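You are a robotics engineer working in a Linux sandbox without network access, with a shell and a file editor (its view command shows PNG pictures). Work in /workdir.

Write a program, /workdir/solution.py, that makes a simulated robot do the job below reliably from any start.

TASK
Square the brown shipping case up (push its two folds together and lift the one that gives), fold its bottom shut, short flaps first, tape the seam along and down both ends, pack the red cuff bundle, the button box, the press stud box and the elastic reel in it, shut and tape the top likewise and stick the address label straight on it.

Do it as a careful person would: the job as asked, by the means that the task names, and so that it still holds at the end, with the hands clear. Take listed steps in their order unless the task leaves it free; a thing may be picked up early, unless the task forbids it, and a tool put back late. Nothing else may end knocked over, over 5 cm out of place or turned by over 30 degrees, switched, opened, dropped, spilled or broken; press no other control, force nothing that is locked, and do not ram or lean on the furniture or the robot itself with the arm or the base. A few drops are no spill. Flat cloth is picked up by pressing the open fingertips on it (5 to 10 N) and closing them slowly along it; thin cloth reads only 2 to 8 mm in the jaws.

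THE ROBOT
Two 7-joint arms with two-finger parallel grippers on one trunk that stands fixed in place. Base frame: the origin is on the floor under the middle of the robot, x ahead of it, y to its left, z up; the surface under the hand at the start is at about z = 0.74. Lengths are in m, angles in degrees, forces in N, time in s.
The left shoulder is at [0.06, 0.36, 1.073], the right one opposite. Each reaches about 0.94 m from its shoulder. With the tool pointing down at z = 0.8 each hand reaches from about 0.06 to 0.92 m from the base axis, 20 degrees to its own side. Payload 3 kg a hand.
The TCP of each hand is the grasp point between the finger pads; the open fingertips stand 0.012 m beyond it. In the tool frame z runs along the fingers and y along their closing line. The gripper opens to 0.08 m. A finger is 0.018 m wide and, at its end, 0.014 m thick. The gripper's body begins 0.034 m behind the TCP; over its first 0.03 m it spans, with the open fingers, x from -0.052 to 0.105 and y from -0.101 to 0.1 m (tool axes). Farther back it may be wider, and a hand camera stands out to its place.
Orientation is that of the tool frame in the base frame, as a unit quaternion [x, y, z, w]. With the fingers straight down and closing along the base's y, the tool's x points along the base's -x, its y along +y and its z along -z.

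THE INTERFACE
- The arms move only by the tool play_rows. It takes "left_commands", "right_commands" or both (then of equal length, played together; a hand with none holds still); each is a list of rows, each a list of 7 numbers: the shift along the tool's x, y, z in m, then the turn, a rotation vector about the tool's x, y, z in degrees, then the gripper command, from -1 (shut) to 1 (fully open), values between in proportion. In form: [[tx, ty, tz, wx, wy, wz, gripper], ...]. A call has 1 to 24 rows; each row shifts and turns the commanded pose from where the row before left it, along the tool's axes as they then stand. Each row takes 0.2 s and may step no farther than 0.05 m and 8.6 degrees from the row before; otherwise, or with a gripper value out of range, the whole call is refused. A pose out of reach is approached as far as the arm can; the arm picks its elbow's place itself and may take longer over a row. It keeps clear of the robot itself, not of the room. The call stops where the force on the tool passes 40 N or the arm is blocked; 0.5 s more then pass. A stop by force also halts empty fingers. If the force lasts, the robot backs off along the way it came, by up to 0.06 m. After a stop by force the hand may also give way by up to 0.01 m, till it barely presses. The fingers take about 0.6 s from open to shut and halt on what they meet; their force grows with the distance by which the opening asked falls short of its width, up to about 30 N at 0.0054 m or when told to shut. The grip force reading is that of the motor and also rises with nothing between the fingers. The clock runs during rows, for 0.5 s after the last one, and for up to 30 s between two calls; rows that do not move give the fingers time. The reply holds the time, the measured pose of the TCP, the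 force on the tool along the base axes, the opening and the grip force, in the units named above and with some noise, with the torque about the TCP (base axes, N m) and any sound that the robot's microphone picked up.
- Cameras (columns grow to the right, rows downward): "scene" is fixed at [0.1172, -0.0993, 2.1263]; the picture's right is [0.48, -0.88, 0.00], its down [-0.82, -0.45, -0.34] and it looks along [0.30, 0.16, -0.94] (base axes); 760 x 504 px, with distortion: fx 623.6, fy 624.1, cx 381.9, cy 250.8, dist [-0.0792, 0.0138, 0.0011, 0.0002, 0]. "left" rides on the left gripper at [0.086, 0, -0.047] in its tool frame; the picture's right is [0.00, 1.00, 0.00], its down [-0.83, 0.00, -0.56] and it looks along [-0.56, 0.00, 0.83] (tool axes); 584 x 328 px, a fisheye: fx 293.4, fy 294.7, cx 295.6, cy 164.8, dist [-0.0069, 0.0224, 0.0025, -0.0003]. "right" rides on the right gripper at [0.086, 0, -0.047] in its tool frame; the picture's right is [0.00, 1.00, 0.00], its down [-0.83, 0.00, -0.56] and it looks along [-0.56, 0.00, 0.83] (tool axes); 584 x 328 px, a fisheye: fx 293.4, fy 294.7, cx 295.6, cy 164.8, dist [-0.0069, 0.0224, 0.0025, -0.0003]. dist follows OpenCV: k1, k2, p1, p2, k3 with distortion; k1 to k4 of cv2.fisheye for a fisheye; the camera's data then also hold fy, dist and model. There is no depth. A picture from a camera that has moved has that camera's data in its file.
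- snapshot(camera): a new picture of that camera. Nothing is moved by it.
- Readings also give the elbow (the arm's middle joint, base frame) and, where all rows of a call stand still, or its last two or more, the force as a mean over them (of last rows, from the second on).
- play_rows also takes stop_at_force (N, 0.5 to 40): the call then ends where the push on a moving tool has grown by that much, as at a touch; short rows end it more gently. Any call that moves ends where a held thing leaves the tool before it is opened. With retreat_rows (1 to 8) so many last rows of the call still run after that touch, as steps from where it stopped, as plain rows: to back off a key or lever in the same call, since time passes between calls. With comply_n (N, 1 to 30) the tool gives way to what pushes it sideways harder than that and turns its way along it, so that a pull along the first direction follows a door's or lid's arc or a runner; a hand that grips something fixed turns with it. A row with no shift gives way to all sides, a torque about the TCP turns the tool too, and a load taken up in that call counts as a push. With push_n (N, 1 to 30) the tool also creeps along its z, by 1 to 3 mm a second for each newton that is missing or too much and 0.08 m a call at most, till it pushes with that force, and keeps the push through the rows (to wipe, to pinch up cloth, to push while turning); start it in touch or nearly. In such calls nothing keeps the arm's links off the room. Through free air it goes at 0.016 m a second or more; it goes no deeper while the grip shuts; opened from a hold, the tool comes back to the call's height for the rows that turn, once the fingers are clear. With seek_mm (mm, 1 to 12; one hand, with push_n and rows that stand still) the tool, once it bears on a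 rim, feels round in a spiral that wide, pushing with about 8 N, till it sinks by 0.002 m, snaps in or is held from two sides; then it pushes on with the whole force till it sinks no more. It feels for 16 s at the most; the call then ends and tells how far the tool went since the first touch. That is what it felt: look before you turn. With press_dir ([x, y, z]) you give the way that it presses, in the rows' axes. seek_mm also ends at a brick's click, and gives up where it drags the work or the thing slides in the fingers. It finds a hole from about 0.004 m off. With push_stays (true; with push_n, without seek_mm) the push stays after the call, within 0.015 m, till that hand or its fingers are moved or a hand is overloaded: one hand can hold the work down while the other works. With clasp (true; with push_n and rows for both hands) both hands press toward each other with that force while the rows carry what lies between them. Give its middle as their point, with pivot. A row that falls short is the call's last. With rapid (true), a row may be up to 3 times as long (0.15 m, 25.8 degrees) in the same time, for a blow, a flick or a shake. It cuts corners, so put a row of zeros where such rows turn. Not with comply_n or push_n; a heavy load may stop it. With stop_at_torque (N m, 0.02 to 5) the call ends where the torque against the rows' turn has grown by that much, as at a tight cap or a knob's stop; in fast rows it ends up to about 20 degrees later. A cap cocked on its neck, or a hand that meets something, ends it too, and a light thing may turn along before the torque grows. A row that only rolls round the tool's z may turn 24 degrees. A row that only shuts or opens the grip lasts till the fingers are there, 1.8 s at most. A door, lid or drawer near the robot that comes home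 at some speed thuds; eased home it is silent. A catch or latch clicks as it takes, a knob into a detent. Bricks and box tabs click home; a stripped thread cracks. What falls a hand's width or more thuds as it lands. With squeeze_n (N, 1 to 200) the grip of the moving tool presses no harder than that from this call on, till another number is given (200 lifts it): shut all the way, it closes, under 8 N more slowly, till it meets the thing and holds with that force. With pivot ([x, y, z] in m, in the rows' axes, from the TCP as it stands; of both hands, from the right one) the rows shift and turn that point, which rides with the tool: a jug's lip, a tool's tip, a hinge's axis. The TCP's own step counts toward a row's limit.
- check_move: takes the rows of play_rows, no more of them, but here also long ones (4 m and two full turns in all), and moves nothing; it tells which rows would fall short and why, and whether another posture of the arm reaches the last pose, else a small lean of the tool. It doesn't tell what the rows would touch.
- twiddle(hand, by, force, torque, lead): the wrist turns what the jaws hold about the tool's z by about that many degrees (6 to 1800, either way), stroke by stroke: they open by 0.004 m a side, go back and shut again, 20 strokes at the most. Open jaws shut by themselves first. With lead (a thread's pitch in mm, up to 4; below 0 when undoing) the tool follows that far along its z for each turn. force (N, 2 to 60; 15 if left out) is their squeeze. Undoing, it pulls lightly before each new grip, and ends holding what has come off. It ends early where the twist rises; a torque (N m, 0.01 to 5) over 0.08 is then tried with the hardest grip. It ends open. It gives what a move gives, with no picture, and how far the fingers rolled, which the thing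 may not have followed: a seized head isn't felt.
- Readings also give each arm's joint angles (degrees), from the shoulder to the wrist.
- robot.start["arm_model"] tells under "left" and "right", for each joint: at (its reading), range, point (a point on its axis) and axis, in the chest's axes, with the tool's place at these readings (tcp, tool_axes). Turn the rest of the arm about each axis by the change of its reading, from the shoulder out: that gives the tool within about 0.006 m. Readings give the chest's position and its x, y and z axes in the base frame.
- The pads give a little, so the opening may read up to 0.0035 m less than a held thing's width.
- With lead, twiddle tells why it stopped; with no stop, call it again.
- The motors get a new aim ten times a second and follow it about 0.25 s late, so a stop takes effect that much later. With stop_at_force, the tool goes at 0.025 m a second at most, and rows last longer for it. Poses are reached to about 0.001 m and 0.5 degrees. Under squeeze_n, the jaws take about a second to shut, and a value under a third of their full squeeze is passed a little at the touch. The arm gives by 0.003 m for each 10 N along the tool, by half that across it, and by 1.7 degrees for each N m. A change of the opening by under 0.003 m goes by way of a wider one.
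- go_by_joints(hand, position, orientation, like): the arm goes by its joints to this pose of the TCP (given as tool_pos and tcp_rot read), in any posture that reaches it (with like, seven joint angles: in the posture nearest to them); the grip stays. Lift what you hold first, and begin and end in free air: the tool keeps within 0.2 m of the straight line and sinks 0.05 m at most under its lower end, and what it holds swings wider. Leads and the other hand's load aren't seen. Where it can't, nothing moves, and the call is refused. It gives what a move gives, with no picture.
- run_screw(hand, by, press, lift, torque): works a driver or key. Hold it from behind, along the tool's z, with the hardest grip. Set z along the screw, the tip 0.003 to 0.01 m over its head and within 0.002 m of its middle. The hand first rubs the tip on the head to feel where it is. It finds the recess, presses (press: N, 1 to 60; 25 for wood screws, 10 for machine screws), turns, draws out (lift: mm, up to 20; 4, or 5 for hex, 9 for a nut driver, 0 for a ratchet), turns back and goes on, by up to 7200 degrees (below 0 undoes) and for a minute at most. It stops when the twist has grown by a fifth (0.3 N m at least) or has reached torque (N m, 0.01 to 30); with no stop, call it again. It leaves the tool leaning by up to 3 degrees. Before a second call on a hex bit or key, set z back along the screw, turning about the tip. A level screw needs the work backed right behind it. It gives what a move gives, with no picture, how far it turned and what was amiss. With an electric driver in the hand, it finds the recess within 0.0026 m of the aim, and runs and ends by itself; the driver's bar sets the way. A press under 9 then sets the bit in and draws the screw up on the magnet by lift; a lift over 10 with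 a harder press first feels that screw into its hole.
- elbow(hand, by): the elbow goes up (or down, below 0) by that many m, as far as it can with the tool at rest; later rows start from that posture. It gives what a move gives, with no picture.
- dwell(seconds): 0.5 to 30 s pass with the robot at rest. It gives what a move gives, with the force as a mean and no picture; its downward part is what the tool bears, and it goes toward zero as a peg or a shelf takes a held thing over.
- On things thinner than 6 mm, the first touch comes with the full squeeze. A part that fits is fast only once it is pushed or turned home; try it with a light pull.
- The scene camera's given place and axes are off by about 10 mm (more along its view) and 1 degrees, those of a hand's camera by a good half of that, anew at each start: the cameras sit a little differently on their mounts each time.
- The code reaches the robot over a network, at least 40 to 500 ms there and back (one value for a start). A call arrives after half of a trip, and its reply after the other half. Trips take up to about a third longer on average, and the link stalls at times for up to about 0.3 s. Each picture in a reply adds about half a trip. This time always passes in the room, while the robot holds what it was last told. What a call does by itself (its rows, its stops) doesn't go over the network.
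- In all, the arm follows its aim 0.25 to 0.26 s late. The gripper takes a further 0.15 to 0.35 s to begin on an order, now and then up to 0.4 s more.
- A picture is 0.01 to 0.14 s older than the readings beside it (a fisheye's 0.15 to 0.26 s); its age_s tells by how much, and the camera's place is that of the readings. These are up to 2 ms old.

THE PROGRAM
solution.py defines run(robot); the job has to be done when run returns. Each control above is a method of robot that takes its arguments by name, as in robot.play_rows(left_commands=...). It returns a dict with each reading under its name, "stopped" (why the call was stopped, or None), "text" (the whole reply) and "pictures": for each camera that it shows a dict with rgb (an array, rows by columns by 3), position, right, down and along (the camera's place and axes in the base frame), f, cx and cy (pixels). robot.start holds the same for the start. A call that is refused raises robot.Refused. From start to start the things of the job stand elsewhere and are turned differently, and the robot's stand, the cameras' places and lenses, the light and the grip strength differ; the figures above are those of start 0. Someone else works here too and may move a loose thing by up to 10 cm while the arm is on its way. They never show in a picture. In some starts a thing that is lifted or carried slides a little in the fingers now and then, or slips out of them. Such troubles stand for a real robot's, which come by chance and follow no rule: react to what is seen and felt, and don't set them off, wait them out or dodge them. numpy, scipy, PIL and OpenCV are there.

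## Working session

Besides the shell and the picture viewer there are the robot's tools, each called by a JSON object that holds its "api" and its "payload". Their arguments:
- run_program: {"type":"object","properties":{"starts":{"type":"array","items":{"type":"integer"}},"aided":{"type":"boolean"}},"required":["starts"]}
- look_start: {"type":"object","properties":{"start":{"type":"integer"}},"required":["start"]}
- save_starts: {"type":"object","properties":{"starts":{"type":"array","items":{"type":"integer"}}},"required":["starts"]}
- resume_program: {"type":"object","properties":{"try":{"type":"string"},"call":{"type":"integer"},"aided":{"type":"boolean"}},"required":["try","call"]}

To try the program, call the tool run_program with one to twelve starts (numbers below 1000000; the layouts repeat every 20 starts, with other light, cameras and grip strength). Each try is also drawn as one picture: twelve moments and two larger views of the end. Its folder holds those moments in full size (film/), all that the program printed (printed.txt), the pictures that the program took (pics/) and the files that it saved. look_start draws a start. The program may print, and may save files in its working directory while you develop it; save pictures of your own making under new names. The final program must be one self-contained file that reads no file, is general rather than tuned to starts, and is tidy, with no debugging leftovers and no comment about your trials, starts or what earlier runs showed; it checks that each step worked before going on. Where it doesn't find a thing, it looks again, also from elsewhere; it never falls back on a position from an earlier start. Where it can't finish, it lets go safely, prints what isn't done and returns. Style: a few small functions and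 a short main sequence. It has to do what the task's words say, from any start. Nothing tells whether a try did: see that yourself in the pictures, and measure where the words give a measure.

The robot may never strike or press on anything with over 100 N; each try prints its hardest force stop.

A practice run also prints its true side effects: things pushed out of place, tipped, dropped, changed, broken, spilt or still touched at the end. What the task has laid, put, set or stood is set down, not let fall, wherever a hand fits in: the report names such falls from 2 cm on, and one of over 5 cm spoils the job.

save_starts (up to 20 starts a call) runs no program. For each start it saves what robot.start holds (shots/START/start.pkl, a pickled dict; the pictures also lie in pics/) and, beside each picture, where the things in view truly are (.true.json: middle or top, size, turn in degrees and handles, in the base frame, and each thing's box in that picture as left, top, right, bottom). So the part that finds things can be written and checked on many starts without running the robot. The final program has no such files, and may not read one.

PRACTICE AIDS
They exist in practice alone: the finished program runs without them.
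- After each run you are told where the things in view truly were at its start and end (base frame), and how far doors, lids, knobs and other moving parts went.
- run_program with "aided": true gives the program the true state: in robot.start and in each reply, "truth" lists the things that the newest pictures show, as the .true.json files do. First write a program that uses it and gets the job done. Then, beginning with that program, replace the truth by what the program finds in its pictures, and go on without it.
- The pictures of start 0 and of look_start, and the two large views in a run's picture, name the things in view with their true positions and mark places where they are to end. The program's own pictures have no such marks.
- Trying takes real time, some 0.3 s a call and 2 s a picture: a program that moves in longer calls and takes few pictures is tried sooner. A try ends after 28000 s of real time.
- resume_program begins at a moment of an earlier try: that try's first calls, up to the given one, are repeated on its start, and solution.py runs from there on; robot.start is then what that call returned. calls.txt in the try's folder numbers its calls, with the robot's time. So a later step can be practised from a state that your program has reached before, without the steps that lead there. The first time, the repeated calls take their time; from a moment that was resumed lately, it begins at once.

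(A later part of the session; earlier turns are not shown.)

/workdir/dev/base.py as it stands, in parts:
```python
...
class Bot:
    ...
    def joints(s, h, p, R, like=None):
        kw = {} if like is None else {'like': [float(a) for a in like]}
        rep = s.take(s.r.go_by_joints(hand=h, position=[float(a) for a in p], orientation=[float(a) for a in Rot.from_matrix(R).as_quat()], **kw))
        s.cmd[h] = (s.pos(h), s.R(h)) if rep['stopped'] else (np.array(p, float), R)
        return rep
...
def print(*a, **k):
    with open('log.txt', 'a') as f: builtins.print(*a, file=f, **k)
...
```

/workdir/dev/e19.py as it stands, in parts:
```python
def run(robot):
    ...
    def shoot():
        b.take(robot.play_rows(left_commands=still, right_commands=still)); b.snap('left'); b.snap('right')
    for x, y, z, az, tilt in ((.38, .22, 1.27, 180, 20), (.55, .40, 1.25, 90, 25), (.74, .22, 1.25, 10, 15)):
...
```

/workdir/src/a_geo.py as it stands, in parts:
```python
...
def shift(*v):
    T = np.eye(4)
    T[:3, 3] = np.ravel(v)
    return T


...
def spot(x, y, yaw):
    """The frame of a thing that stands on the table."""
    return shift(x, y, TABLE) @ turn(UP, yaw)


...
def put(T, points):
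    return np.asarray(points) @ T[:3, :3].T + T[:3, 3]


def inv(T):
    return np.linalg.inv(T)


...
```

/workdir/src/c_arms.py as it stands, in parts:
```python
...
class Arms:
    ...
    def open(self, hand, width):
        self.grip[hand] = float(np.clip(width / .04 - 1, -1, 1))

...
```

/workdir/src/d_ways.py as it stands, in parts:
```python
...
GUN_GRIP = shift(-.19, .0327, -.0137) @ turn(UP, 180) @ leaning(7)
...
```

View /workdir/runs/047_start55/film.png

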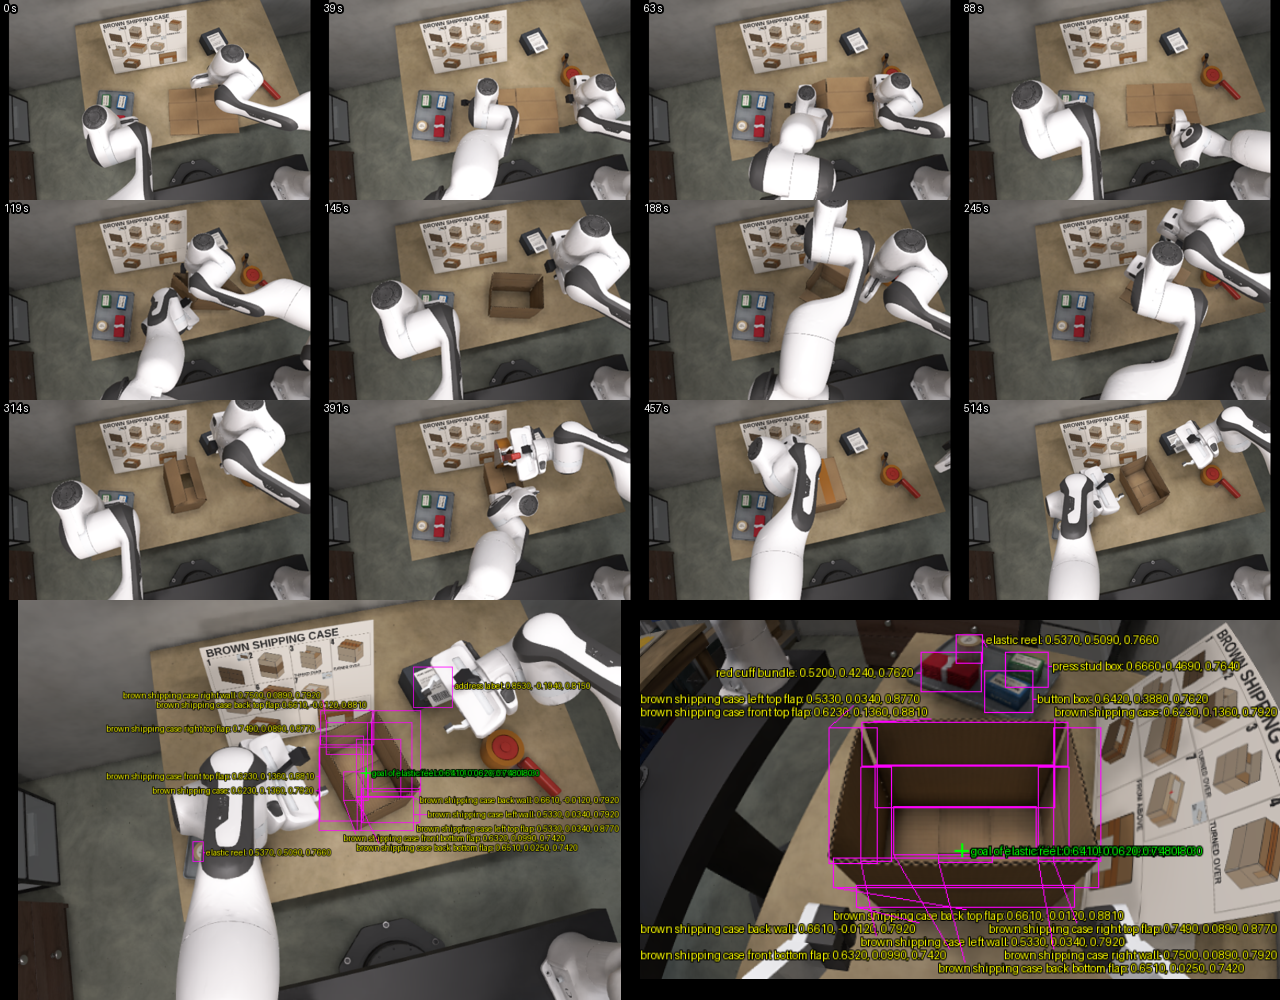

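```bash
cd /workdir; ls dev; for r in 028 029 030 041; do d=$(ls -d runs/${r}_*); echo "=== $d"; cat $d/log.txt | cut -c1-200 | head -75; done
```

```text
base.py
cam.py
e1.py
e10.py
e11.py
e12.py
e13.py
e13a.py
e13b.py
e13c.py
e13d.py
e13e.py
e14.py
e15.py
e16.py
e17.py
e18.py
e19.py
e2.py
e20.py
e21.py
e3.py
e4.py
e5.py
e6.py
e7.py
e8.py
e9.py
ik.py
kin.py
steps.py
x1.py
=== runs/028_start15
press [] [ -7.  20.  31. 112.  97.  67.  38.]
    r [0.6147 0.024  1.1129] err [-0.3  0.2  4.1] F [-0.8  0.6 10.9] T [-0.05  0.34  0.  ] gap 0.0221 23.1 []
  gun in tool [-0.038  0.017 -0.003] case [0.572, -0.058, 0.866] 0.0 90 90.3 90.3
  gun in tool [-0.039  0.018 -0.003] case [0.572, -0.057, 0.866] 0.0 90 90.3 90.3
   !! ['stopped in row 6 (left hand): the force on the tool passed its limit at 43 N (the readings are from after the stop); the commanded pose is now the measured one']
hold l [0.573  0.0879 0.9339] err [0.  0.2 0. ] F [-0.7  0.   5.3] T [-0.02  0.03  0.03] gap 0.0799 0.0 []
top ['heard: rip, rip, rip'] [ -8.   9.  32. 125. 103.  70.  34.]
    r [0.5453 0.0236 1.1128] err [ 0.3 -0.2  2. ] F [ 1.3 -0.3  5.6] T [-0.09 -0.06  0.01] gap 0.022 23.0 []
  gun in tool [-0.038  0.017 -0.004] case [0.572, -0.058, 0.866] 0.0 90 90.3 90.3
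top ['heard: rip, rip, rip'] [ -7.  -5.  34. 140. 111.  74.  21.]
    r [0.4633 0.0231 1.1098] err [ 0.4 -0.7  1.1] F [ 0.7 -0.2  3.5] T [-0.07 -0.22 -0.01] gap 0.0221 23.2 []
  gun in tool [-0.037  0.018 -0.003] case [0.572, -0.058, 0.866] 0.0 90 90.3 90.3
top ['heard: rip'] [ -3. -16.  35. 153. 119.  77.   5.]
    r [0.3829 0.023  1.0942] err [-0.3 -0.8 -1. ] F [-1.7  0.1 -1.2] T [-0.01  0.41 -0.04] gap 0.0219 22.9 []
  gun in tool [-0.038  0.018 -0.003] case [0.572, -0.058, 0.866] 0.0 90 90.3 90.3
corner [] [ -1. -20.  40. 161. 127.  79. -17.]
    r [0.3288 0.0231 1.057 ] err [-0.7 -0.7 -1.1] F [-0.5  0.4 -3.7] T [0.02 0.29 0.  ] gap 0.0219 23.0 []
  gun in tool [-0.038  0.017 -0.004] case [0.572, -0.058, 0.866] 0.0 90 90.3 90.3
down ['heard: rip'] [ -3. -14.  40. 161. 126.  79. -22.]
    r [0.3288 0.0227 1.0321] err [-0.7 -1.1 -1. ] F [-0.5  0.1 -4.2] T [ 0.    0.49 -0.03] gap 0.0219 23.0 []
  gun in tool [-0.038  0.017 -0.004] case [0.573, -0.057, 0.866] 0.0 90 90.2 90.3
down [] [ -4.  -8.  41. 160. 125.  79. -28.]
    r [0.3291 0.0221 1.0061] err [-0.4 -1.7 -2. ] F [-1.7  0.4 -4.5] T [ 0.04  0.52 -0.04] gap 0.0219 23.5 []
  gun in tool [-0.038  0.017 -0.004] case [0.574, -0.057, 0.866] 0.0 90 90.2 90.3
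cut 45 [] [ -4.  -8.  39. 158. 124.  78. -18.]
    r [0.3468 0.0227 1.0197] err [-0.7 -1.1 -2. ] F [-1.7  0.5 -4.3] T [ 0.    0.45 -0.03] gap 0.0219 22.7 []
  gun in tool [-0.038  0.017 -0.004] case [0.574, -0.057, 0.866] 0.0 90 90.2 90.3
cut 40 ['heard: snap'] [ -5.  -8.  38. 156. 122.  78. -12.]
    r [0.3605 0.0224 1.0289] err [-0.7 -1.4 -1.2] F [-2.2 -0.8 -4.7] T [ 0.04  0.61 -0.07] gap 0.022 23.1 []
  gun in tool [-0.039  0.017 -0.004] case [0.575, -0.057, 0.866] 1.0 90 90.2 90.3
cut 35 [] [ -5.  -7.  38. 154. 120.  77.  -5.]
    r [0.3742 0.0235 1.0365] err [-1.5 -0.3 -0.7] F [-3.6  0.5 -2.8] T [ 0.    0.65 -0.04] gap 0.0221 23.2 []
  gun in tool [-0.038  0.017 -0.004] case [0.575, -0.057, 0.866] 1.0 90 90.2 90.2
cut 30 [] [ -6.  -5.  37. 151. 118.  76.   1.]
    r [0.3906 0.0231 1.0419] err [-0.1 -0.7 -1.2] F [-3.9 -1.2 -2.2] T [-0.02  0.74  0.05] gap 0.0226 23.0 []
  gun in tool [-0.039  0.016 -0.003] case [0.577, -0.057, 0.866] 1.0 90 90.1 90.2
cut 25 [] [ -6.  -4.  36. 149. 116.  76.   6.]
    r [0.4047 0.0238 1.0483] err [-1.4  0.   0.7] F [-6.6 -1.4  0.2] T [0.04 0.71 0.06] gap 0.0226 22.4 []
  gun in tool [-0.038  0.016 -0.004] case [0.58, -0.056, 0.866] 2.0 90 90.1 90.2
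cut 20 [] [ -6.  -2.  35. 147. 115.  75.  12.]
    r [0.4197 0.0238 1.0523] err [-2.2  0.   1.6] F [-7.4  0.2  4.9] T [0.05 0.74 0.08] gap 0.0228 23.1 []
  gun in tool [-0.039  0.015 -0.003] case [0.581, -0.056, 0.866] 2.0 90 90.1 90.2
=== runs/029_start15
[]
  gun in tool [-0.038  0.016 -0.004] case [0.575, -0.057, 0.866] 1.0 90 90.1 90.2
  gun in tool [-0.038  0.016 -0.003] case [0.575, -0.057, 0.866] 1.0 90 90.1 90.2
  gun in tool [-0.038  0.017 -0.003] case [0.575, -0.057, 0.866] 1.0 90 90.1 90.2
   swing l 29 [ 50. -20.  -1. 132. -16.  58.  56.]
   swing l -99 None
it found no way there; nothing moved
dict_keys(['brown shipping case', 'red cuff bundle', 'brown shipping case inside', 'button box', 'press stud box', 'elastic reel', 'address label', 'red tape gun', 'brown shipping case back bottom fla
=== runs/030_start15
   swing l 42 [ -3. -20.  -5. 132.  -2.  67.  -6.]
 l [0.5    0.4197 1.1202] err [ 0.  -0.3  0.2] F [ 0.8 -0.5 -0.3] gap 0.0798 r [ 0.5796 -0.3964  0.7657] err [0. 0. 0.] F [ 1.3 -0.1 -3. ] gap 0.0219 stopped in row 8 (right hand): the force on the to
  gun in tool [-0.035  0.018  0.296] case [0.575, -0.057, 0.866] 1.0 90 90.2 90.1
   swing r 57 [  25.   22.    3.   84.   -1.   74. -135.]
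   !! ['right hand out of reach, approached as far as the arm can: row 4 (row 4: the arm is stretched; short by 0.027 m and 0.0 degrees)']
=== runs/041_start15
 r [0.7494 0.0332 0.9965] err [-2.7 -2.8  2.8] F [ 0.1 -0.4 -3.3] T [ 0.04  0.05 -0.02] gap 0.022 22.8 []
 l [0.5028 0.0163 0.859 ] err [ 0.  -0.1  0. ] F [-0.1  1.7 15.1] T [ 0.03  0.07 -0.03] gap 0.0785 0.0 []
press [-0.1225 -0.05   -5.    ] None F 1.7 -0.3 T -0.33 roller -0.1227 -0.0477 0.022 t 1019.6 []
press [-0.1205 -0.05   -5.    ] None F 2.6 -1.0 T -0.57 roller -0.1222 -0.0481 0.0219 t 1020.9 []
press [-0.1185 -0.05   -5.    ] None F 3.0 -1.6 T -0.62 roller -0.1213 -0.0486 0.0219 t 1022.2 []
press [-0.1165 -0.05   -5.    ] None F 3.0 -1.5 T -0.63 roller -0.1192 -0.0483 0.0223 t 1023.5 []
press [-0.1135 -0.05   -5.    ] None F 2.6 -0.2 T -0.62 roller -0.1165 -0.0481 0.0225 t 1024.8 rip ['heard: rip']
ease [-0.1165 -0.05   -5.    ] None F 1.9 -0.7 T -0.32 roller -0.1161 -0.0483 0.0225 t 1026.0 []
up [-0.1165 -0.006  -5.    ] 2.5 F 2.0 -1.2 T -0.33 roller -0.1163 -0.0035 0.0225 t 1029.3 []
corner [-0.122   0.0085 -5.    ] 2.5 F 0.8 1.4 T -0.07 roller -0.109 0.0108 0.0222 t 1032.4 []
corner [-0.108  0.012 -5.   ] 2.5 F -0.4 -1.1 T 0.1 roller -0.0925 0.0128 0.0223 t 1035.3 []
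top [-0.04   0.012  5.   ] 5 F 0.7 3.3 T 0.12 roller -0.0246 0.012 0.0223 t 1042.2 snap rip rip rip rip []
  gun in tool [-0.064  0.017 -0.01 ] case [0.571, -0.057, 0.792] 180.0 90
   press left  0.0/0.3:19.3
top [ 0.04   0.012 15.   ] 5 F -0.9 5.8 T 0.12 roller 0.0567 0.0115 0.0223 t 1059.8 rip rip rip rip []
top [ 0.108  0.012 25.   ] 3 F -0.2 -1.0 T 0.19 roller 0.1244 0.0066 0.0223 t 1066.8 rip rip rip []
corner [ 0.122   0.0085 27.    ] 2.5 F -0.2 -1.6 T 0.22 roller 0.1342 -0.0067 0.0223 t 1070.4 []
corner [ 0.1255  0.     36.    ] 2.5 F -2.0 -1.1 T 0.64 roller 0.125 -0.0211 0.0221 t 1075.7 []
turn [ 0.1255 -0.012  52.    ] 2 F -2.3 -0.8 T 0.77 roller 0.1109 -0.0328 0.0234 t 1084.1 snap rip snap rip snap []
down [ 0.1255 -0.04   52.    ] 2 F -1.3 -0.8 T 0.61 roller 0.1109 -0.0604 0.0234 t 1086.7 []
down [ 0.1255 -0.066  52.    ] 2 F -2.7 2.3 T 0.21 roller 0.1158 -0.0833 0.0234 t 1089.2 []
cut [ 0.1255 -0.066  47.    ] None F -14.3 5.2 T 0.67 roller 0.1228 -0.0854 0.0233 t 1091.3 []
cut [ 0.1255 -0.066  44.    ] None F -17.6 10.6 T 0.71 roller 0.1241 -0.0845 0.0233 t 1093.0 []
cut [ 0.1255 -0.066  41.    ] None F -21.5 15.0 T 0.65 roller 0.1261 -0.0837 0.024 t 1094.6 []
cut [ 0.1255 -0.066  38.    ] None F -24.5 19.4 T 0.64 roller 0.1259 -0.0812 0.0244 t 1096.3 []
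away [ 0.1555 -0.06   42.    ] None F 0.1 -1.5 T 0.27 roller 0.1454 -0.0788 0.0241 t 1099.6 []
[]
  gun in tool [-0.064  0.01  -0.01 ] case [0.579, -0.055, 0.792] -179.0 90
  gun in tool [-0.063  0.017 -0.009] case [0.579, -0.055, 0.792] -179.0 90
   swing l 47 [  25.   22.    3.   84.   -1.   74. -135.]
```

```bash
cd /workdir; for r in 026 027 036 037 040; do d=$(ls -d runs/${r}_*); echo "=== $d"; cat $d/log.txt | cut -c1-170 | grep -v "gun in tool" | tail -32; done; cat dev/e13a.py dev/e13b.py | head -90
```

```text
=== runs/026_start15
 l [0.5002 0.4198 1.1202] err [0.1 0.  0.1] F [-0.2  0.   0.4] gap 0.0798 q [ -4. -20.  -4. 132.  -1.  68.  -7.] r [0.77   0.0235 1.1962] err [ 1.9 -0.3  0.7] F [ 0.  -0.
upright r [0.7699 0.0238 1.1961] err [1.8 0.  0.6] F [ 0.2  0.2 -2.9] T [0.05 0.06 0.  ] gap 0.0219 22.9 []
 l [0.5004 0.42   1.12  ] err [ 0.3  0.2 -0.1] F [-1.4 -0.4 -0.5] gap 0.0798 q [ -4. -20.  -4. 132.  -1.  68.  -7.] r [0.7675 0.0239 1.0469] err [-0.6  0.1  1.4] F [-0.1 
   swing l 39 [ 34.  -8.   6. 124. -16.  50.  49.]
hold l [0.5016 0.0189 0.9335] err [-0.3 -0.9  5.8] F [-2.2  0.6 10.7] T [-0.03  0.04  0.04] gap 0.0689 0.1 []
hold l [0.5016 0.0185 0.933 ] err [-0.3 -1.3  8.3] F [-2.1  1.1 17. ] T [0.19 0.12 0.02] gap 0.0689 0.1 []
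wall r [0.7465 0.0244 1.0464] err [ 0.3 -0.1  0.3] F [ 1.  -0.4 -4.7] T [-0.01 -0.24 -0.04] gap 0.0219 22.6 []
0.0016381985686287903
=== runs/027_start15
now l [0.5016 0.0177 0.9368] err [0. 0. 0.] F [-1.  0.  9.] T [0.05 0.04 0.03] gap 0.0696 0.0 []
hold l [0.5017 0.0179 0.9328] err [-0.2 -1.9  7.1] F [-2.  -0.1 23.1] T [ 0.28  0.17 -0.02] gap 0.0691 0.2 []
press ["right joints allow a turn about the tool's z of: [60.0, -270.0]", 'heard: rip']
    r [0.7441 0.023  1.0456] err [ 0.5 -0.8  0.1] F [ 3.7  0.6 -3.5] T [ 0.05 -0.61 -0.09] gap 0.0221 23.4 []
up ["right joints allow a turn about the tool's z of: [50.0, -270.0]"]
    r [0.7443 0.0226 1.07  ] err [ 0.7 -1.2 -0.5] F [ 2.8  0.3 -3.8] T [ 0.01 -0.49 -0.03] gap 0.022 23.3 []
up ["right joints allow a turn about the tool's z of: [50.0, -270.0]"]
    r [0.7431 0.0231 1.0952] err [-0.5 -0.7 -0.3] F [ 3.4  0.1 -2.8] T [ 0.03 -0.33  0.  ] gap 0.022 23.2 []
corner ["right joints allow a turn about the tool's z of: [50.0, -270.0]"]
    r [0.7371 0.0241 1.1043] err [ 1.   0.3 -0.2] F [ 0.4 -0.5 -3.7] T [-0.01  0.04  0.03] gap 0.0217 22.8 []
top ["right joints allow a turn about the tool's z of: [60.0, -260.0]", 'heard: rip, rip']
    r [0.6978 0.024  1.1094] err [0.8 0.2 1.1] F [ 0.1  0.2 -0.5] T [0.03 0.13 0.02] gap 0.0217 23.3 []
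top ["right joints allow a turn about the tool's z of: [70.0, -250.0]", 'heard: rip']
    r [0.651  0.0245 1.1119] err [-0.1  0.7  1.2] F [-0.1  0.  -0.3] T [0.   0.15 0.  ] gap 0.0217 22.9 []
top ["right joints allow a turn about the tool's z of: [80.0, -240.0]", 'heard: rip']
    r [0.6148 0.0248 1.1128] err [-0.2  1.   2. ] F [0.7 0.2 3.1] T [ 0.05  0.03 -0.01] gap 0.0217 22.8 []
=== runs/036_start15
clasp l [0.6119 0.0612 0.8309] err [ 2.   5.3 -0.4] F [ 7.6  6.8 -1.8] gap 0.0798 r [ 0.4851 -0.0691  0.8298] err [-3.  -3.2 -1.5] F [-8.6 -7.   0.2] gap 0.08 
turned l [0.5705 0.1112 0.8323] err [-0.5  5.1  1. ] F [-1.   7.9  1.3] gap 0.0797 r [ 0.5705 -0.0706  0.8319] err [-0.5 -4.5  0.6] F [-0.1 -8.4  0.9] gap 0.08 
  case [0.572, -0.057, 0.792] yaw 180.0 tilt 90; ftf=32.3 batf=37.8 baw=90.1 rtf=85.7 ltf=85.6 babof=90
   swing l 42 [ -3. -20.  -5. 132.  -2.  67.  -6.]
   swing r 41 [ 78. -21. -77. 123. -23.  64. -14.]
gripped r [ 0.5798 -0.3964  0.7661] err [-0.2 -0.5  1.1] F [-0.8  0.1 -0.2] T [ 0.   -0.27 -0.02] gap 0.0219 22.7 []
 l [0.5002 0.4202 1.1199] err [ 0.2  0.2 -0.1] F [-0.1  0.4  0.2] gap 0.0798 q [ -3. -20.  -4. 132.  -1.  67.  -7.] r [0.7677 0.0247 0.9703] err [-0.4  0.7 -1.5] F [ 0.4 
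   swing l 40 [ 23.  -4.  17. 130. -18.  40.  53.]
   press left 15.6 4.2
   press right -0.1 6.3
up [] [ 0.3 -1.2 -0.1] [-2.4  1.9 16.3]
corner [] [ 0.2 -0.5  6.9] [-1.5  1.3 16. ]
   press right 8.2 0
top [] [ 0.4 -0.5  8. ] [-2.1  1.1 16. ]
   press right 10.2 2.4
   press left 14.5 4.9
top [] [ 2.1  0.5 14. ] [-2.1 -1.1 14. ]
top [] [ 0.  -1.1  8.9] [-2.7 -0.3 14.2]
top [] [-0.6  0.4 -0.3] [-3.1 -0.6 13.5]
corner [] [-18.3  -0.6  23.4] [ 4.1 -1.1 12.1]
   press right -0.1 -4.6
down -0.05 [] [-0.7 -0.2 -0.4] [ 2.5 -0.1 13. ]
down -0.065 [] [-0.8 -0.8  0.1] [ 2.2 -0.9 14.7]
down -0.074 [] [-0.5  0.9 -1.3] [ 1.9 -0.6 13.6]
cut 48 [] [-0.7  0.6 -0.4] [ 3.2 -0.7 14. ]
cut 45 [] [-0.1 -0.5 -0.2] [ 3.1 -0.4 13.6]
cut 42 [] [-2.5 -1.4  0. ] [ 3.  -0.3 14.2]
cut 39 [] [-9.6 -0.3  3.8] [ 3.8  0.  12.6]
cut 36 [] [-13.5   0.1   7.5] [ 3.8 -1.3 11.5]
away [] [-1.1 -1.5  0.7] [ 3.5 -0.2 13.7]
   swing l 42 [ -3. -20.  -5. 132.  -2.  67.  -6.]
=== runs/037_start15
palm r [ 0.5601 -0.406   0.753 ] err [-0.3 -0.2  1. ] F [-0.6 -0.3  2.4] T [ 0.04  0.07 -0.01] gap 0.0521 0.1 []
gripped r [ 0.5605 -0.4057  0.7531] err [0.1 0.1 1.1] F [-1.1 -0.1  3. ] T [-0.01 -0.02 -0.02] gap 0.0218 22.9 []
ready [] [ 0.2 -0.5 -4.1] T [0.07 0.1  0.03] err [-1.9 -3.1  3.3] [ 0.  -0.2  0.2] 0.0218
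 l [0.5003 0.4198 1.1196] err [ 0.3 -0.2 -0.4] F [ 0.2 -0.6  0.2] gap 0.0798 q [ -3. -20.  -4. 132.  -2.  68.  -6.] r [0.7682 0.0329 0.997 ] err [-1.9 -3.1  3.3] F [ 0.2 
   swing l 40 [ 23.  -4.  17. 130. -18.  40.  53.]
   press left  0.0/-4.9:11.2 3.0/-2.9:15.3
near [] [ 0.7 -0.1 -0.5] T [ 0.05  0.05 -0.06] err [-2.7 -3.2  2.6] [-0.  -0.3  0.1] 0.0218
   press right  0.0/2.7:0.3 1.3/2.8:-0.3 2.8/4.8:0.4 4.0/5.8:-0.1 5.5/6.9:2.2 6.0/7.4:2.5 6.4/7.4:2.0 7.0/8.6:3.4
on [] [ 3.2 -0.6 -0.1] T [ 0.03 -0.58  0.03] err [-1.6 -2.4  3.4] [-0.3 -0.9  0.3] 0.022
up [] [ 0.4 -0.3  0. ] T [ 0.04 -0.1   0.02] err [-0.7 -1.7  2.7] [-0.2 -0.   0.2] 0.022
corner [] [ 1.2 -0.9  0.7] T [0.06 0.06 0.06] err [-0.8 -1.5  2.1] [-0.2  0.   0.2] 0.0219
   press right  0.0/-2.2:-0.1 3.0/0.5:-0.2 rip 6.0/2.0:6.7 6.9/2.1:8.1
top [] [ 1.5 -0.7  8.7] T [-0.12 -0.1   0.03] err [-0.7 -1.2  4.8] [-0.3 -0.2 -0.2] 0.0219
   press right  0.0/-4.8:8.7 1.3/-4.8:11.1
   press left  0.0/-0.0:3.4 3.0/0.2:11.9 5.4/0.3:17.5
top ['heard: rip, rip'] [ 2.  -0.5  8.9] T [-0.1  -0.12 -0.02] err [-1.1 -1.5  4.9] [-0.3 -0.6 -0.1] 0.0219
top ['heard: rip, rip, rip'] [-0.2 -0.7  7.6] T [-0.06 -0.14 -0.03] err [-0.6 -1.8  4. ] [-0.3 -0.5  0.2] 0.0219
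top ['heard: rip'] [ 1.3 -1.   3.2] T [-0.03 -0.09 -0.02] err [-2.  -2.   3.6] [-0.3 -0.  -0.1] 0.0218
   press right  0.0/-3.7:3.3 0.7/-3.2:7.0 -0.1/-3.3:2.9 0.7/-3.0:5.8
corner [] [-0.7 -0.6  0. ] T [ 0.05  0.33 -0.02] err [-1.3 -2.7  4. ] [-0.   0.1 -0.1] 0.0218
   press right  0.0/-1.3:0.2 1.5/0.6:-0.3 3.2/2.1:-0.2 4.9/3.4:1.4 6.0/4.2:1.6 6.9/5.5:2.2 7.6/5.7:0.9 8.9/6.1:1.4 9.9/7.6:2.5 10.5/8.4:0.7
down -0.03 [] [-1.9  0.2  0.6] T [0.09 0.67 0.  ] err [-1.7 -2.9  2.9] [ 0.1  0.7 -0.2] 0.0224
down -0.05 [] [-0.7 -1.  -0.2] T [ 0.06  0.56 -0.02] err [-2.1 -2.   2.6] [ 0.1  0.5 -0.2] 0.0224
down -0.065 [] [-1.5 -0.4  0.4] T [ 0.08  0.58 -0.04] err [-2.  -2.7  2.5] [ 0.   0.4 -0.1] 0.0224
down -0.074 [] [-0.9  0.3 -0.1] T [ 0.06  0.41 -0.04] err [-2.2 -2.2  2.6] [ 0.   0.4 -0.1] 0.0224
cut 48 [] [-2.1  0.2 -0.1] T [ 0.05  0.62 -0.07] err [-2.6 -1.8  2.7] [-0.1  0.1 -0.1] 0.0224
cut 45 [] [-6.6  0.9  2.7] T [ 0.08  0.73 -0.02] err [-4.1 -1.6  3. ] [0.  0.1 0.1] 0.0225
cut 42 [] [-8.9 -0.4  5.6] T [ 0.01  0.78 -0.03] err [-5.  -1.6  3.9] [-0.1  0.   0.5] 0.0231
cut 39 [] [-12.3  -1.    9.3] T [ 0.03  0.7  -0.02] err [-6.  -1.3  4.3] [-0.   0.3  0.2] 0.0233
cut 36 [] [-13.1  -0.7  11.4] T [ 0.05  0.69 -0.04] err [-5.6 -0.5  6. ] [0.  0.2 0.4] 0.0245
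away [] [ 0.2  0.  -0.6] T [ 0.05  0.22 -0.03] err [-2.4 -1.3  1.7] [-0.1 -0.3  0.1] 0.0247
   swing l 42 [ -3. -20.  -5. 132.  -2.  67.  -6.]
=== runs/040_start15
press [-0.1195 -0.06   -5.    ] F 1.5 -1.2 T -0.31 err [ 3.6 -0.5  0.3] 0.0218
press [-0.1185 -0.06   -5.    ] F 1.7 -2.0 T -0.38 err [3.9 0.  0.5] 0.0218
press [-0.1165 -0.06   -5.    ] F 3.4 -1.8 T -0.58 err [ 3.9 -0.8  1.4] 0.0218
press [-0.1145 -0.06   -5.    ] F 2.8 0.3 T -0.63 err [ 4.6 -0.8  1.5] 0.0222
press [ -0.1175  -0.06   -15.    ] F 0.5 -1.0 T -0.11 err [ 3.  -1.5  0.3] 0.0223
press [ -0.1175  -0.06   -25.    ] F 1.6 -0.9 T -0.27 err [3.2 0.2 0.2] 0.0223
press [-0.1175 -0.06    3.    ] F 3.1 -1.3 T -0.48 err [ 3.1 -0.8  0.4] 0.0223
up [-0.1175 -0.04    3.    ] F 3.5 -1.6 T -0.44 err [ 3.3 -0.5  0.6] 0.0223
up [-0.1175 -0.02    3.    ] F 3.4 -1.0 T -0.49 err [3.2 0.3 0.6] 0.0223
up [-0.1175  0.      3.    ] F 1.5 -1.4 T -0.11 err [3.1 0.8 0.5] 0.0223
corner [-0.1196  0.0045  3.    ] F -0.7 -2.5 T 0.12 err [2.7 0.3 0.3] 0.0222
corner [-0.117   0.0078  3.    ] F -0.4 -1.3 T 0.11 err [3.4 0.7 0.5] 0.0222
corner [-0.1135  0.009   3.    ] F 0.6 -1.4 T 0.09 err [3.9 0.3 0.4] 0.0222
top [-0.09   0.009  0.   ] F 3.2 2.3 T -0.24 err [ 5.  -0.5  2.5] 0.0222
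top [-0.06   0.009  5.   ] F 4.1 5.4 T -0.53 err [ 4.7 -0.8  3.1] 0.0222
top [ 0.     0.009 10.   ] F 4.3 -1.9 T -0.7 err [ 4.3 -0.8 -0.4] 0.0272
top [ 0.07   0.009 20.   ] F 1.1 4.1 T -0.17 err [3.4 0.3 3.3] 0.0229
top [ 0.1135  0.009  35.    ] F 1.0 1.9 T -0.13 err [3.5 0.  3.6] 0.022
corner [ 0.1175  0.0078 41.3333] F -2.6 5.1 T -0.04 err [3.3 0.3 4.2] 0.0219
corner [ 0.1204  0.0045 47.6667] F -2.1 3.6 T 0.13 err [2.2 1.  4. ] 0.0219
corner [ 0.1215  0.     54.    ] F -7.1 9.2 T -0.06 err [1.9 1.5 6.7] 0.0219
down [ 0.1205 -0.02   54.    ] F -10.7 13.9 T -0.62 err [0.4 2.6 8.2] 0.0234
down [ 0.1205 -0.045  54.    ] F -10.4 11.4 T -0.84 err [0.1 2.4 7. ] 0.0266
down [ 0.1205 -0.068  54.    ] F -7.9 9.5 T -1.0 err [1.4 1.2 6.7] 0.0294 rip
cut [ 0.1205 -0.068  48.    ] F -8.2 11.6 T -1.02 err [0.1 1.2 7.1] 0.0301
cut [ 0.1205 -0.068  45.    ] F -9.5 10.8 T -0.93 err [0.2 2.2 7.2] 0.0304
cut [ 0.1205 -0.068  42.    ] F -8.3 13.0 T -1.02 err [0.7 2.6 6.8] 0.0305
cut [ 0.1205 -0.068  39.    ] F -11.4 17.0 T -1.24 err [0.4 2.7 8.3] 0.0306
cut [ 0.1205 -0.068  36.    ] F -10.9 18.5 T -1.51 err [0.4 2.4 9.4] 0.0306
away [ 0.1555 -0.06   42.    ] F -0.9 -1.6 T 0.27 err [3.1 1.8 3.8] 0.0247 snap
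[]
   swing l 30 [ 38. -18.  10. 137. -13.  50.  56.]
def run(robot):
    b = Bot(robot); b.grip['right'] = -1
    W = [(-e + .08, top + .2, -5), (-e - .02, top + .06, -5), (-e - .02, top - .05, -5), (-e, top, -5), (-.05, top + .012, 10), (.1, top + .012, 20), (e, top, 47), (e, top - .05, 52), (e, top - .05, 30)]
    b.path(right=[(A(.58, -.3, 1.2), tool(*W[0])[1]), tool(-e - .02, top + .1, -5)], w=5); b.show(q=True); mean(b, 'right', 'upright', 2); gun(b)
    b.path(right=[tool(*w) for w in W[1:3]]); gun(b); b.show(q=True)
    RL = leaning(u, 20); hp = touch(RL, P + d * .065 + UP * top, UP)[0]; b.grip['left'] = .75
    b.swing('left', [(hp + UP * .2, RL), (hp, RL)])
    b.go('left', hp + UP * .05); b.go('left', hp - UP * .005, v=.005); mean(b, 'left', 'hold'); gun(b)
    b.by('left', -UP * .003); mean(b, 'left', 'hold'); gun(b)
    b.go('right', *tool(-e + .015, top - .05, -5), v=.003, stop_at_force=2.5); mean(b, 'right', 'wall'); print((b.pos('right') - tool(-e, top - .05, -5)[0]) @ d); gun(b)
def run(robot):
    b = Bot(robot); b.grip = dict(right=-1, left=.75)
    RL = leaning(u, 20); hp = touch(RL, P + d * .065 + UP * top, UP)[0]
    mean(b, 'left', 'now'); b.go('left', hp - UP * .007); mean(b, 'left', 'hold')
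    def step(W, tag):
        b.path(right=[tool(*w) for w in W], v=.004, w=2); print(tag, said(b)); mean(b, 'right', '   ', .5); gun(b, 'left')
    k = .0045
    step([(-e + k, top - .05, -5)], 'press')
    step([(-e + k, top - .025, -5)], 'up')
    step([(-e + k, top, -5)], 'up')
    step([(-.1135 - (.012 - k) * cosd(a), top + (.012 - .003) * sind(a), -5) for a in (30, 60, 90)], 'corner')
    step([(-.09, top + .009, 0)], 'top')
    step([(-.06, top + .009, 5)], 'top')
    step([(-.04, top + .008, 10)], 'top'); gun(b)
```

```bash
cd /workdir; sed -n '/^#8/,/^#9/p' runs/047_start40/trace.txt | grep -v snap\ | cut -c1-190 | tail -62; ls runs/029_start15/pics runs/030_start15/pics runs/041_start15/pics runs/028_start15/pics| grep png | tr '\n' ' '
```

```text
150 365s tape:1137 r [0.685 0.159 1.181] F[ 0.5  0.5 -3.5] T0.21 g0.022 m56
151 367s tape:1137 r [0.679 0.158 1.056] F[ 0.4 -0.5 -3.3] T0.20 g0.022 m51
152 369s by_joints:459<swing:472 l [0.521 0.1   1.11 ] F[-0.2  0.2 -0.3] T0.05 g0.0799 m41
153 370s run_gun:1161<tape:1138 l [0.519 0.099 1.013] F[ 0.1 -0.5 -0.3] T0.05 g0.0799 m35
154 373s run_gun:1162<tape:1138 l [0.52  0.098 0.937] F[ 2.3  0.7 11.8] T0.05 g0.0791 m28
155 374s wait:434<press:441 l [0.52  0.098 0.937] F[ 1.6  0.6 11.8] T0.05 g0.0791 m28 r [0.678 0.158 1.056] F[ 0.7  0.  -3.5] T0.24 g0.022 m51
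156 376s press:445<run_gun:1163 l [0.52  0.098 0.934] F[ 1.   1.3 12.7] T0.06 g0.0784 m27
157 377s press:445<run_gun:1163 l [0.52  0.098 0.933] F[-0.2 -0.9 19. ] T0.20 g0.0783 m27
158 378s press:445<run_gun:1163 l [0.52  0.097 0.933] F[-1.1  0.5 27.7] T0.27 g0.0783 m27
159 380s press:445<run_gun:1163 l [0.521 0.097 0.933] F[-1.2  0.7 30.5] T0.25 g0.0783 m27
160 381s roll:1155<run_gun:1166 r [0.663 0.153 1.056] F[ 4.   2.3 -4. ] T0.36 g0.022 m54
161 382s wait:434<press:441 l [0.521 0.097 0.933] F[-2.3  0.5 29.6] T0.29 g0.0783 m27 r [0.663 0.153 1.056] F[ 4.3  0.4 -3.8] T0.35 g0.022 m54
162 384s press:445<run_gun:1167 r [0.661 0.152 1.056] F[ 3.7  1.4 -4.7] T0.50 g0.0219 m54
163 385s press:445<run_gun:1167 r [0.659 0.151 1.056] F[ 5.   1.4 -4.1] T0.62 g0.0224 m55
164 387s press:445<run_gun:1167 r [0.657 0.15  1.057] F[ 5.   2.6 -3.8] T0.55 g0.0223 m55
165 388s press:445<run_gun:1167 r [0.656 0.149 1.056] F[ 3.8  1.5 -2.3] T0.63 g0.0228 m56
166 390s press:445<run_gun:1167 r [0.653 0.149 1.056] F[ 3.8  1.4 -3. ] T0.58 g0.0231 m56
167 391s press:445<run_gun:1167 r [0.65  0.148 1.056] F[ 4.2  1.9 -3. ] T0.59 g0.0234 m56
168 392s roll:1155<run_gun:1170 r [0.649 0.148 1.057] F[ 2.2 -0.6 -3.3] T0.33 g0.0238 m57
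169 394s roll:1155<run_gun:1170 r [0.649 0.148 1.056] F[ 3.6  0.7 -3.8] T0.37 g0.0238 m57
170 395s roll:1155<run_gun:1170 r [0.649 0.149 1.057] F[ 2.5 -0.2 -2.2] T0.27 g0.0238 m57
171 398s roll:1155<run_gun:1171 r [0.658 0.151 1.106] F[ 0.2  0.  -3.3] T0.22 g0.0218 m58
172 400s roll:1155<run_gun:1173 r [0.668 0.154 1.126] F[ 0.3  0.1 -2. ] T0.13 g0.0218 m57
173 401s wait:434<press:441 l [0.521 0.097 0.933] F[-0.4  0.3 29.7] T0.29 g0.0785 m27 r [0.668 0.154 1.126] F[-0.6  0.3 -0.9] T0.12 g0.0218 m57
174 403s press:445<run_gun:1174 r [0.669 0.154 1.123] F[ 2.3 -0.8  1.6] T0.44 g0.0218 m57 heard: rip
175 404s press:445<run_gun:1174 r [0.67  0.154 1.12 ] F[ 3.4  1.  -0.2] T0.55 g0.0225 m56
176 406s press:445<run_gun:1174 r [0.669 0.155 1.118] F[ 2.8 -0.4  1.4] T0.58 g0.0224 m56
177 407s press:445<run_gun:1174 r [0.67  0.154 1.113] F[ 3.5  1.1 -0.8] T0.56 g0.0228 m56
178 408s press:445<run_gun:1174 r [0.669 0.154 1.11 ] F[ 4.4  1.1 -1.9] T0.57 g0.0232 m56 heard: rip
179 412s roll:1155<run_gun:1175 r [0.604 0.136 1.113] F[0.2 0.8 4.3] T0.61 g0.028 m68 heard: rip
180 413s run_gun:1177<tape:1138 l [0.522 0.1   0.951] F[ 1.  -0.1 -0.2] T0.03 g0.0796 m33
181 417s run_gun:1178<tape:1138 l [0.572 0.183 0.945] F[ 0.   0.  -0.9] T0.04 g0.0796 m40
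182 418s run_gun:1179<tape:1138 l [0.571 0.183 0.936] F[ 0.  -1.1  0.6] T0.02 g0.0796 m40
183 420s wait:434<press:441 l [0.571 0.183 0.936] F[ 0.3 -0.1 -0.1] T0.04 g0.0796 m40 r [0.604 0.137 1.113] F[-0.8  0.4  6. ] T0.56 g0.028 m68
184 421s press:445<run_gun:1180 l [0.571 0.182 0.934] F[ 0.3 -0.7  2. ] T0.06 g0.0796 m40
185 422s press:445<run_gun:1180 l [0.571 0.183 0.934] F[ 1.2  0.1 11.5] T0.09 g0.0797 m40
186 424s press:445<run_gun:1180 l [0.571 0.183 0.934] F[-0.7 -1.6 18.3] T0.11 g0.0797 m40
187 429s roll:1155<run_gun:1181 r [0.49  0.104 1.113] F[0.8 0.7 3.4] T0.52 g0.028 m54 heard: rip, rip, rip, rip
188 431s roll:1155<run_gun:1181 r [0.461 0.097 1.113] F[ 0.7 -0.2  3.7] T0.55 g0.028 m49 heard: rip
189 436s roll:1155<run_gun:1184 r [0.317 0.057 1.03 ] F[ 0.1 -0.1  0.6] T0.59 g0.0228 m20 heard: rip, rip
190 439s roll:1155<run_gun:1184 r [0.292 0.05  0.977] F[-1.3  0.5  1.6] T0.55 g0.0233 m17
191 440s wait:434<press:441 l [0.571 0.183 0.934] F[-3.  -0.1 18.5] T0.06 g0.0798 m40 r [0.293 0.05  0.977] F[-1.5 -0.2  0.6] T0.58 g0.0232 m17
192 441s press:445<run_gun:1185 r [0.295 0.051 0.977] F[0.4 1.5 0.4] T0.53 g0.0233 m18
193 443s press:445<run_gun:1185 r [0.299 0.052 0.976] F[0.5 0.3 0.1] T0.62 g0.0236 m18
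194 444s press:445<run_gun:1185 r [0.301 0.053 0.977] F[ 0.6 -0.2  0.7] T0.52 g0.0236 m19
195 446s press:445<run_gun:1185 r [0.304 0.053 0.977] F[-0.7  0.5  0.8] T0.53 g0.0236 m19
196 448s roll:1155<run_gun:1186 r [0.304 0.053 0.933] F[0.4 0.  1.9] T0.84 g0.0286 m22 heard: rip
197 451s roll:1155<run_gun:1189 r [0.347 0.066 1.007] F[-0.8 -0.4  3.3] T0.94 g0.0313 m26 heard: rip
198 452s roll:1155<run_gun:1192 r [0.358 0.069 1.018] F[-0.3  0.6  3.5] T0.99 g0.0319 m28 heard: rip
199 453s roll:1155<run_gun:1192 r [0.37  0.071 1.026] F[-0.9 -0.3  4.3] T1.11 g0.0327 m30
200 454s roll:1155<run_gun:1192 r [0.38  0.074 1.032] F[-0.6  0.3  5.9] T1.23 g0.0338 m32
201 455s roll:1155<run_gun:1192 r [0.388 0.076 1.037] F[-0.8 -0.2  5.3] T1.28 g0.0347 m33 heard: rip
202 457s roll:1155<run_gun:1193 r [0.345 0.064 1.027] F[ 0.   0.4 -0.4] T0.45 g0.0347 m26 heard: rip
203 459s run_gun:1194<tape:1138 r [0.399 0.079 1.197] F[ 0.2  1.  -3.9] T0.24 g0.0224 m40 heard: rip
rips 0 8 3 snaps 0
204 461s rise:452<tape:1140 l [0.569 0.181 1.108] F[-0.8 -0.3 -0.9] T0.05 g0.0798 m41
205 466s tape:1142 r [ 0.501 -0.482  1.007] F[-0.4 -0.9 -3.6] T0.35 g0.0219 m28 heard: snap
206 468s tape:1142 r [ 0.501 -0.484  0.776] F[ 0.   0.  -1.9] T0.23 g0.0222 m26
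207 470s tape:1143 r [ 0.5   -0.484  0.756] F[ 1.3 -0.3 -1.2] T0.18 g0.0222 m27 stopped in row 6 (right hand): the force on the tool changed by as much as was asked; the commanded pose now l
208 473s jaws:430<tape:1144 r [ 0.5   -0.484  0.756] F[ 0.7 -0.7  0.7] T0.03 g0.052 m28
209 474s tape:1145 r [ 0.499 -0.485  0.856] F[ 0.8 -0.1 -1. ] T0.04 g0.052 m24
#9 turn the case over (call 209, t 474)
216_scene.png 219_scene.png 221_left.png 227_scene.png 230_scene.png 233_scene.png 236_scene.png 239_scene.png 242_scene.png 245_scene.png 248_scene.png 251_scene.png 254_scene.png 257_scene.png 260_scene.png 255_scene.png 258_scene.png 260_scene.png 263_scene.png 267_left.png 277_scene.png 280_right.png 282_right.png 529_left.png 551_scene.png 554_scene.png 557_left.png 
```

```bash
cd /workdir; cat > t_gun.py <<'E'
import sys,pickle,glob
exec(''.join(open(f).read() for f in sorted(glob.glob('src/[a-g]*.py'))))
np.set_printoptions(precision=1,suppress=True,linewidth=170)
def load(f):
    o=open(f,'rb'); L=[]
    while True:
        try: L.append(pickle.load(o))
        except EOFError: return L
run,a,b=sys.argv[1],int(sys.argv[2]),int(sys.argv[3]); case=spot(*map(float,sys.argv[4:7])); top=float(sys.argv[7])
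for n,name,kw,r in load(f'runs/{run}/joints.pkl'):
    if not a<=n<=b or not ('right_commands' in kw or name=='dwell'): continue
    T=shift(r['right_tool_pos']); T[:3,:3]=Rotation.from_quat(r['right_tcp_rot']).as_matrix()
    G=T@inv(GUN_GRIP); C=inv(case); g=C@G
    com=put(G,(-.12,.056,0))-T[:3,3]; F=np.array(r['right_force'])-(0,0,-4.1); M=np.array(r['right_ft_torque'])-np.cross(com,(0,0,-4.1))
    Mr=M-np.cross(G[:3,3]-T[:3,3],F); F,M,Mr=(C[:3,:3]@v for v in (F,M,Mr))
    lean=np.degrees(np.arctan2(-g[0,0],-g[2,0]))
    print(n,f"roller {(g[:3,3]-(0,0,top))*1000} lean {lean:.1f} F {F} My {M[1]:.2f} about roller {Mr[1]:.2f} gap {r['right_finger_gap']*1000:.1f}",[l for l in r['text'].split('\n') if l.startswith('heard')])
E
python3 t_gun.py 047_start55 140 196 .637 .0615 180 .1783; grep -n "case \[" runs/047_start40/trace.txt | sed -n '/^1[5-9][0-9]/p' | cut -c1-200 | head
```

```text
140 roller [-149.9   -1.4  -50.1] lean 23.9 F [ 0.6  0.3 -0.1] My 0.04 about roller 0.16 gap 21.9 []
144 roller [-149.7   -1.2  -50.7] lean 23.8 F [ 0.1  0.8 -0.5] My 0.03 about roller 0.08 gap 21.9 []
149 roller [-133.2    0.2  -49.3] lean 24.1 F [-1.1  0.4 -0.2] My 0.12 about roller -0.07 gap 21.9 []
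150 roller [-133.7   -0.   -49.4] lean 24.5 F [-2.1  0.2 -0.3] My 0.32 about roller -0.06 gap 21.9 []
151 roller [-133.9    0.   -49.4] lean 24.8 F [-3.3 -0.   0.6] My 0.51 about roller -0.14 gap 22.0 []
152 roller [-133.6    0.8  -49. ] lean 25.3 F [-6.2 -1.4  0.5] My 0.75 about roller -0.43 gap 22.0 []
153 roller [-133.4    1.   -48. ] lean 25.4 F [-6.  -0.5  0.7] My 0.86 about roller -0.29 gap 22.0 []
154 roller [-133.     1.   -47.9] lean 25.4 F [-6.3 -0.6  0.8] My 0.88 about roller -0.33 gap 22.0 []
155 roller [-131.7    1.1  -48. ] lean 25.6 F [-5.9 -0.4  0.8] My 0.93 about roller -0.21 gap 22.0 []
156 roller [-130.4    1.2  -48.2] lean 25.5 F [-6.5 -0.4  1.7] My 0.95 about roller -0.35 gap 22.1 []
157 roller [-130.4    1.2  -48.1] lean 25.5 F [-5.4 -0.2  1.5] My 0.95 about roller -0.13 gap 22.1 []
158 roller [-129.6    1.2  -48. ] lean 25.6 F [-6.7 -0.   0.4] My 0.94 about roller -0.32 gap 22.1 []
159 roller [-129.2    1.3  -47.9] lean 25.6 F [-6.2 -1.2 -0.1] My 0.98 about roller -0.17 gap 22.1 []
160 roller [-128.1    1.2  -47.8] lean 25.6 F [-6.7  0.2  0.3] My 0.99 about roller -0.27 gap 22.4 []
161 roller [-125.3    1.1  -48.1] lean 25.2 F [-4.8  1.1  1.1] My 0.69 about roller -0.26 gap 22.8 []
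162 roller [-123.6    0.8  -47.5] lean 25.0 F [-3.6  0.1  1.6] My 0.55 about roller -0.20 gap 22.9 []
163 roller [-122.2    2.3  -47.9] lean 25.0 F [-3.2  0.1  2.1] My 0.52 about roller -0.18 gap 23.1 []
164 roller [-128.7    0.8   -0. ] lean 23.8 F [ 0.2 -0.2  0.4] My -0.02 about roller 0.00 gap 21.9 []
165 roller [-108.7   -0.6   15. ] lean 14.8 F [-0.8  0.3 -0.2] My -0.01 about roller -0.17 gap 21.9 []
166 roller [-109.6   -0.9   14.7] lean 14.9 F [-0.2 -0.4 -0.5] My 0.01 about roller -0.02 gap 21.9 []
167 roller [-111.7   -0.6   13.2] lean 15.6 F [-2.7 -0.7  4.4] My 0.37 about roller -0.24 gap 21.9 ['heard: rip']
168 roller [-114.     0.3   10.8] lean 16.0 F [-2.8  0.3  2.4] My 0.70 about roller 0.11 gap 21.9 []
169 roller [-114.8   -0.1    9.2] lean 16.2 F [-3.2 -0.9  3.5] My 0.82 about roller 0.13 gap 21.9 []
170 roller [-115.4    0.2    8.8] lean 16.3 F [-3.3 -0.1  6.2] My 0.76 about roller -0.01 gap 21.9 []
171 roller [-116.8    0.4    7.6] lean 16.5 F [-4.4 -0.2  7.3] My 0.87 about roller -0.13 gap 22.1 []
172 roller [-46.4  -0.5   9.1] lean 16.1 F [-0.9 -0.2  9.7] My 0.69 about roller 0.31 gap 25.0 ['heard: rip']
176 roller [-45.6  -1.3   9.3] lean 15.9 F [-0.7 -0.4 10.2] My 0.60 about roller 0.26 gap 25.1 []
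181 roller [71.2  0.6  8.7] lean 16.6 F [-2.3 -0.3 12.3] My 0.92 about roller 0.20 gap 25.1 ['heard: rip, rip, rip, rip']
182 roller [102.4   1.    9. ] lean 16.2 F [-1.5  0.9 11.4] My 0.77 about roller 0.24 gap 25.1 ['heard: rip']
183 roller [116.9  -0.7   7.3] lean 66.0 F [ 2.6 -0.5  7.1] My 0.99 about roller 0.13 gap 22.3 ['heard: rip']
184 roller [122.   -0.7  -1.2] lean 81.1 F [7.8 0.  8.3] My 1.01 about roller -0.02 gap 22.6 []
185 roller [122.   -0.7  -1.1] lean 81.1 F [7.6 0.3 7.9] My 1.04 about roller 0.07 gap 22.6 []
186 roller [121.2  -1.4  -1.5] lean 80.9 F [10.7  0.3  8. ] My 0.76 about roller -0.03 gap 22.6 []
187 roller [120.   -2.6  -1.4] lean 81.2 F [12.   0.7  9.5] My 0.92 about roller -0.08 gap 22.6 []
188 roller [119.   -3.   -0.9] lean 81.3 F [13.   0.4 10.3] My 0.93 about roller -0.16 gap 22.6 []
189 roller [111.6  -0.7 -42.5] lean 82.1 F [-0.   0.3  7.2] My 1.43 about roller 0.10 gap 28.2 []
190 roller [114.    0.4 -45.3] lean 53.9 F [-0.5 -0.5  7.1] My 1.28 about roller 0.26 gap 30.1 ['heard: rip']
191 roller [111.9  -1.2 -43.5] lean 49.6 F [ 1.4 -0.3 11.2] My 1.64 about roller 0.46 gap 30.4 ['heard: rip']
192 roller [110.1  -0.8 -43.8] lean 45.9 F [ 0.9 -0.2 12. ] My 1.78 about roller 0.56 gap 31.0 []
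193 roller [110.2  -0.4 -43.5] lean 42.2 F [ 0.5 -0.4 11.2] My 1.83 about roller 0.76 gap 31.6 []
194 roller [109.5  -0.2 -42.2] lean 39.6 F [ 1.9 -0.6 14.2] My 2.02 about roller 0.97 gap 31.8 ['heard: rip']
195 roller [137.9   0.9 -46.2] lean 43.3 F [-0.1 -0.3  8.9] My 1.46 about roller 0.49 gap 32.0 ['heard: rip']
196 roller [144.3  -2.3  97.5] lean 23.8 F [-1.  -0.   0.6] My 0.02 about roller -0.19 gap 21.8 ['heard: rip']
158:135 snap left ['spy_look:1331']   case [0.605, 0.045, 0.866] 15.0 90; fbof=44.1 babof=45.9 lbof=86.5 rbof=86.7 baw=90.2
159:136 snap right ['spy_look:1331']   case [0.605, 0.045, 0.866] 15.0 90; fbof=44.1 babof=45.9 lbof=86.5 rbof=86.7 baw=90.2
160:  case [   0.5885    0.1178 -164.8125] skew 90 flaps 99 44 moved 3 err [-2.5677  1.9923] 0.2 |  fbof=44.1 babof=45.9 lbof=86.5 rbof=86.7 baw=90.2
165:141 snap right ['spy_look:1331']   case [0.605, 0.045, 0.866] 15.0 90; babof=45.9 baw=90.2 lbof=86.5 rbof=86.7 fbof=44.1
169:144 snap right ['spy_look:1331']   case [0.605, 0.045, 0.866] 15.0 90; babof=45.9 baw=90.2 lbof=86.5 rbof=86.7 fbof=44.1
```

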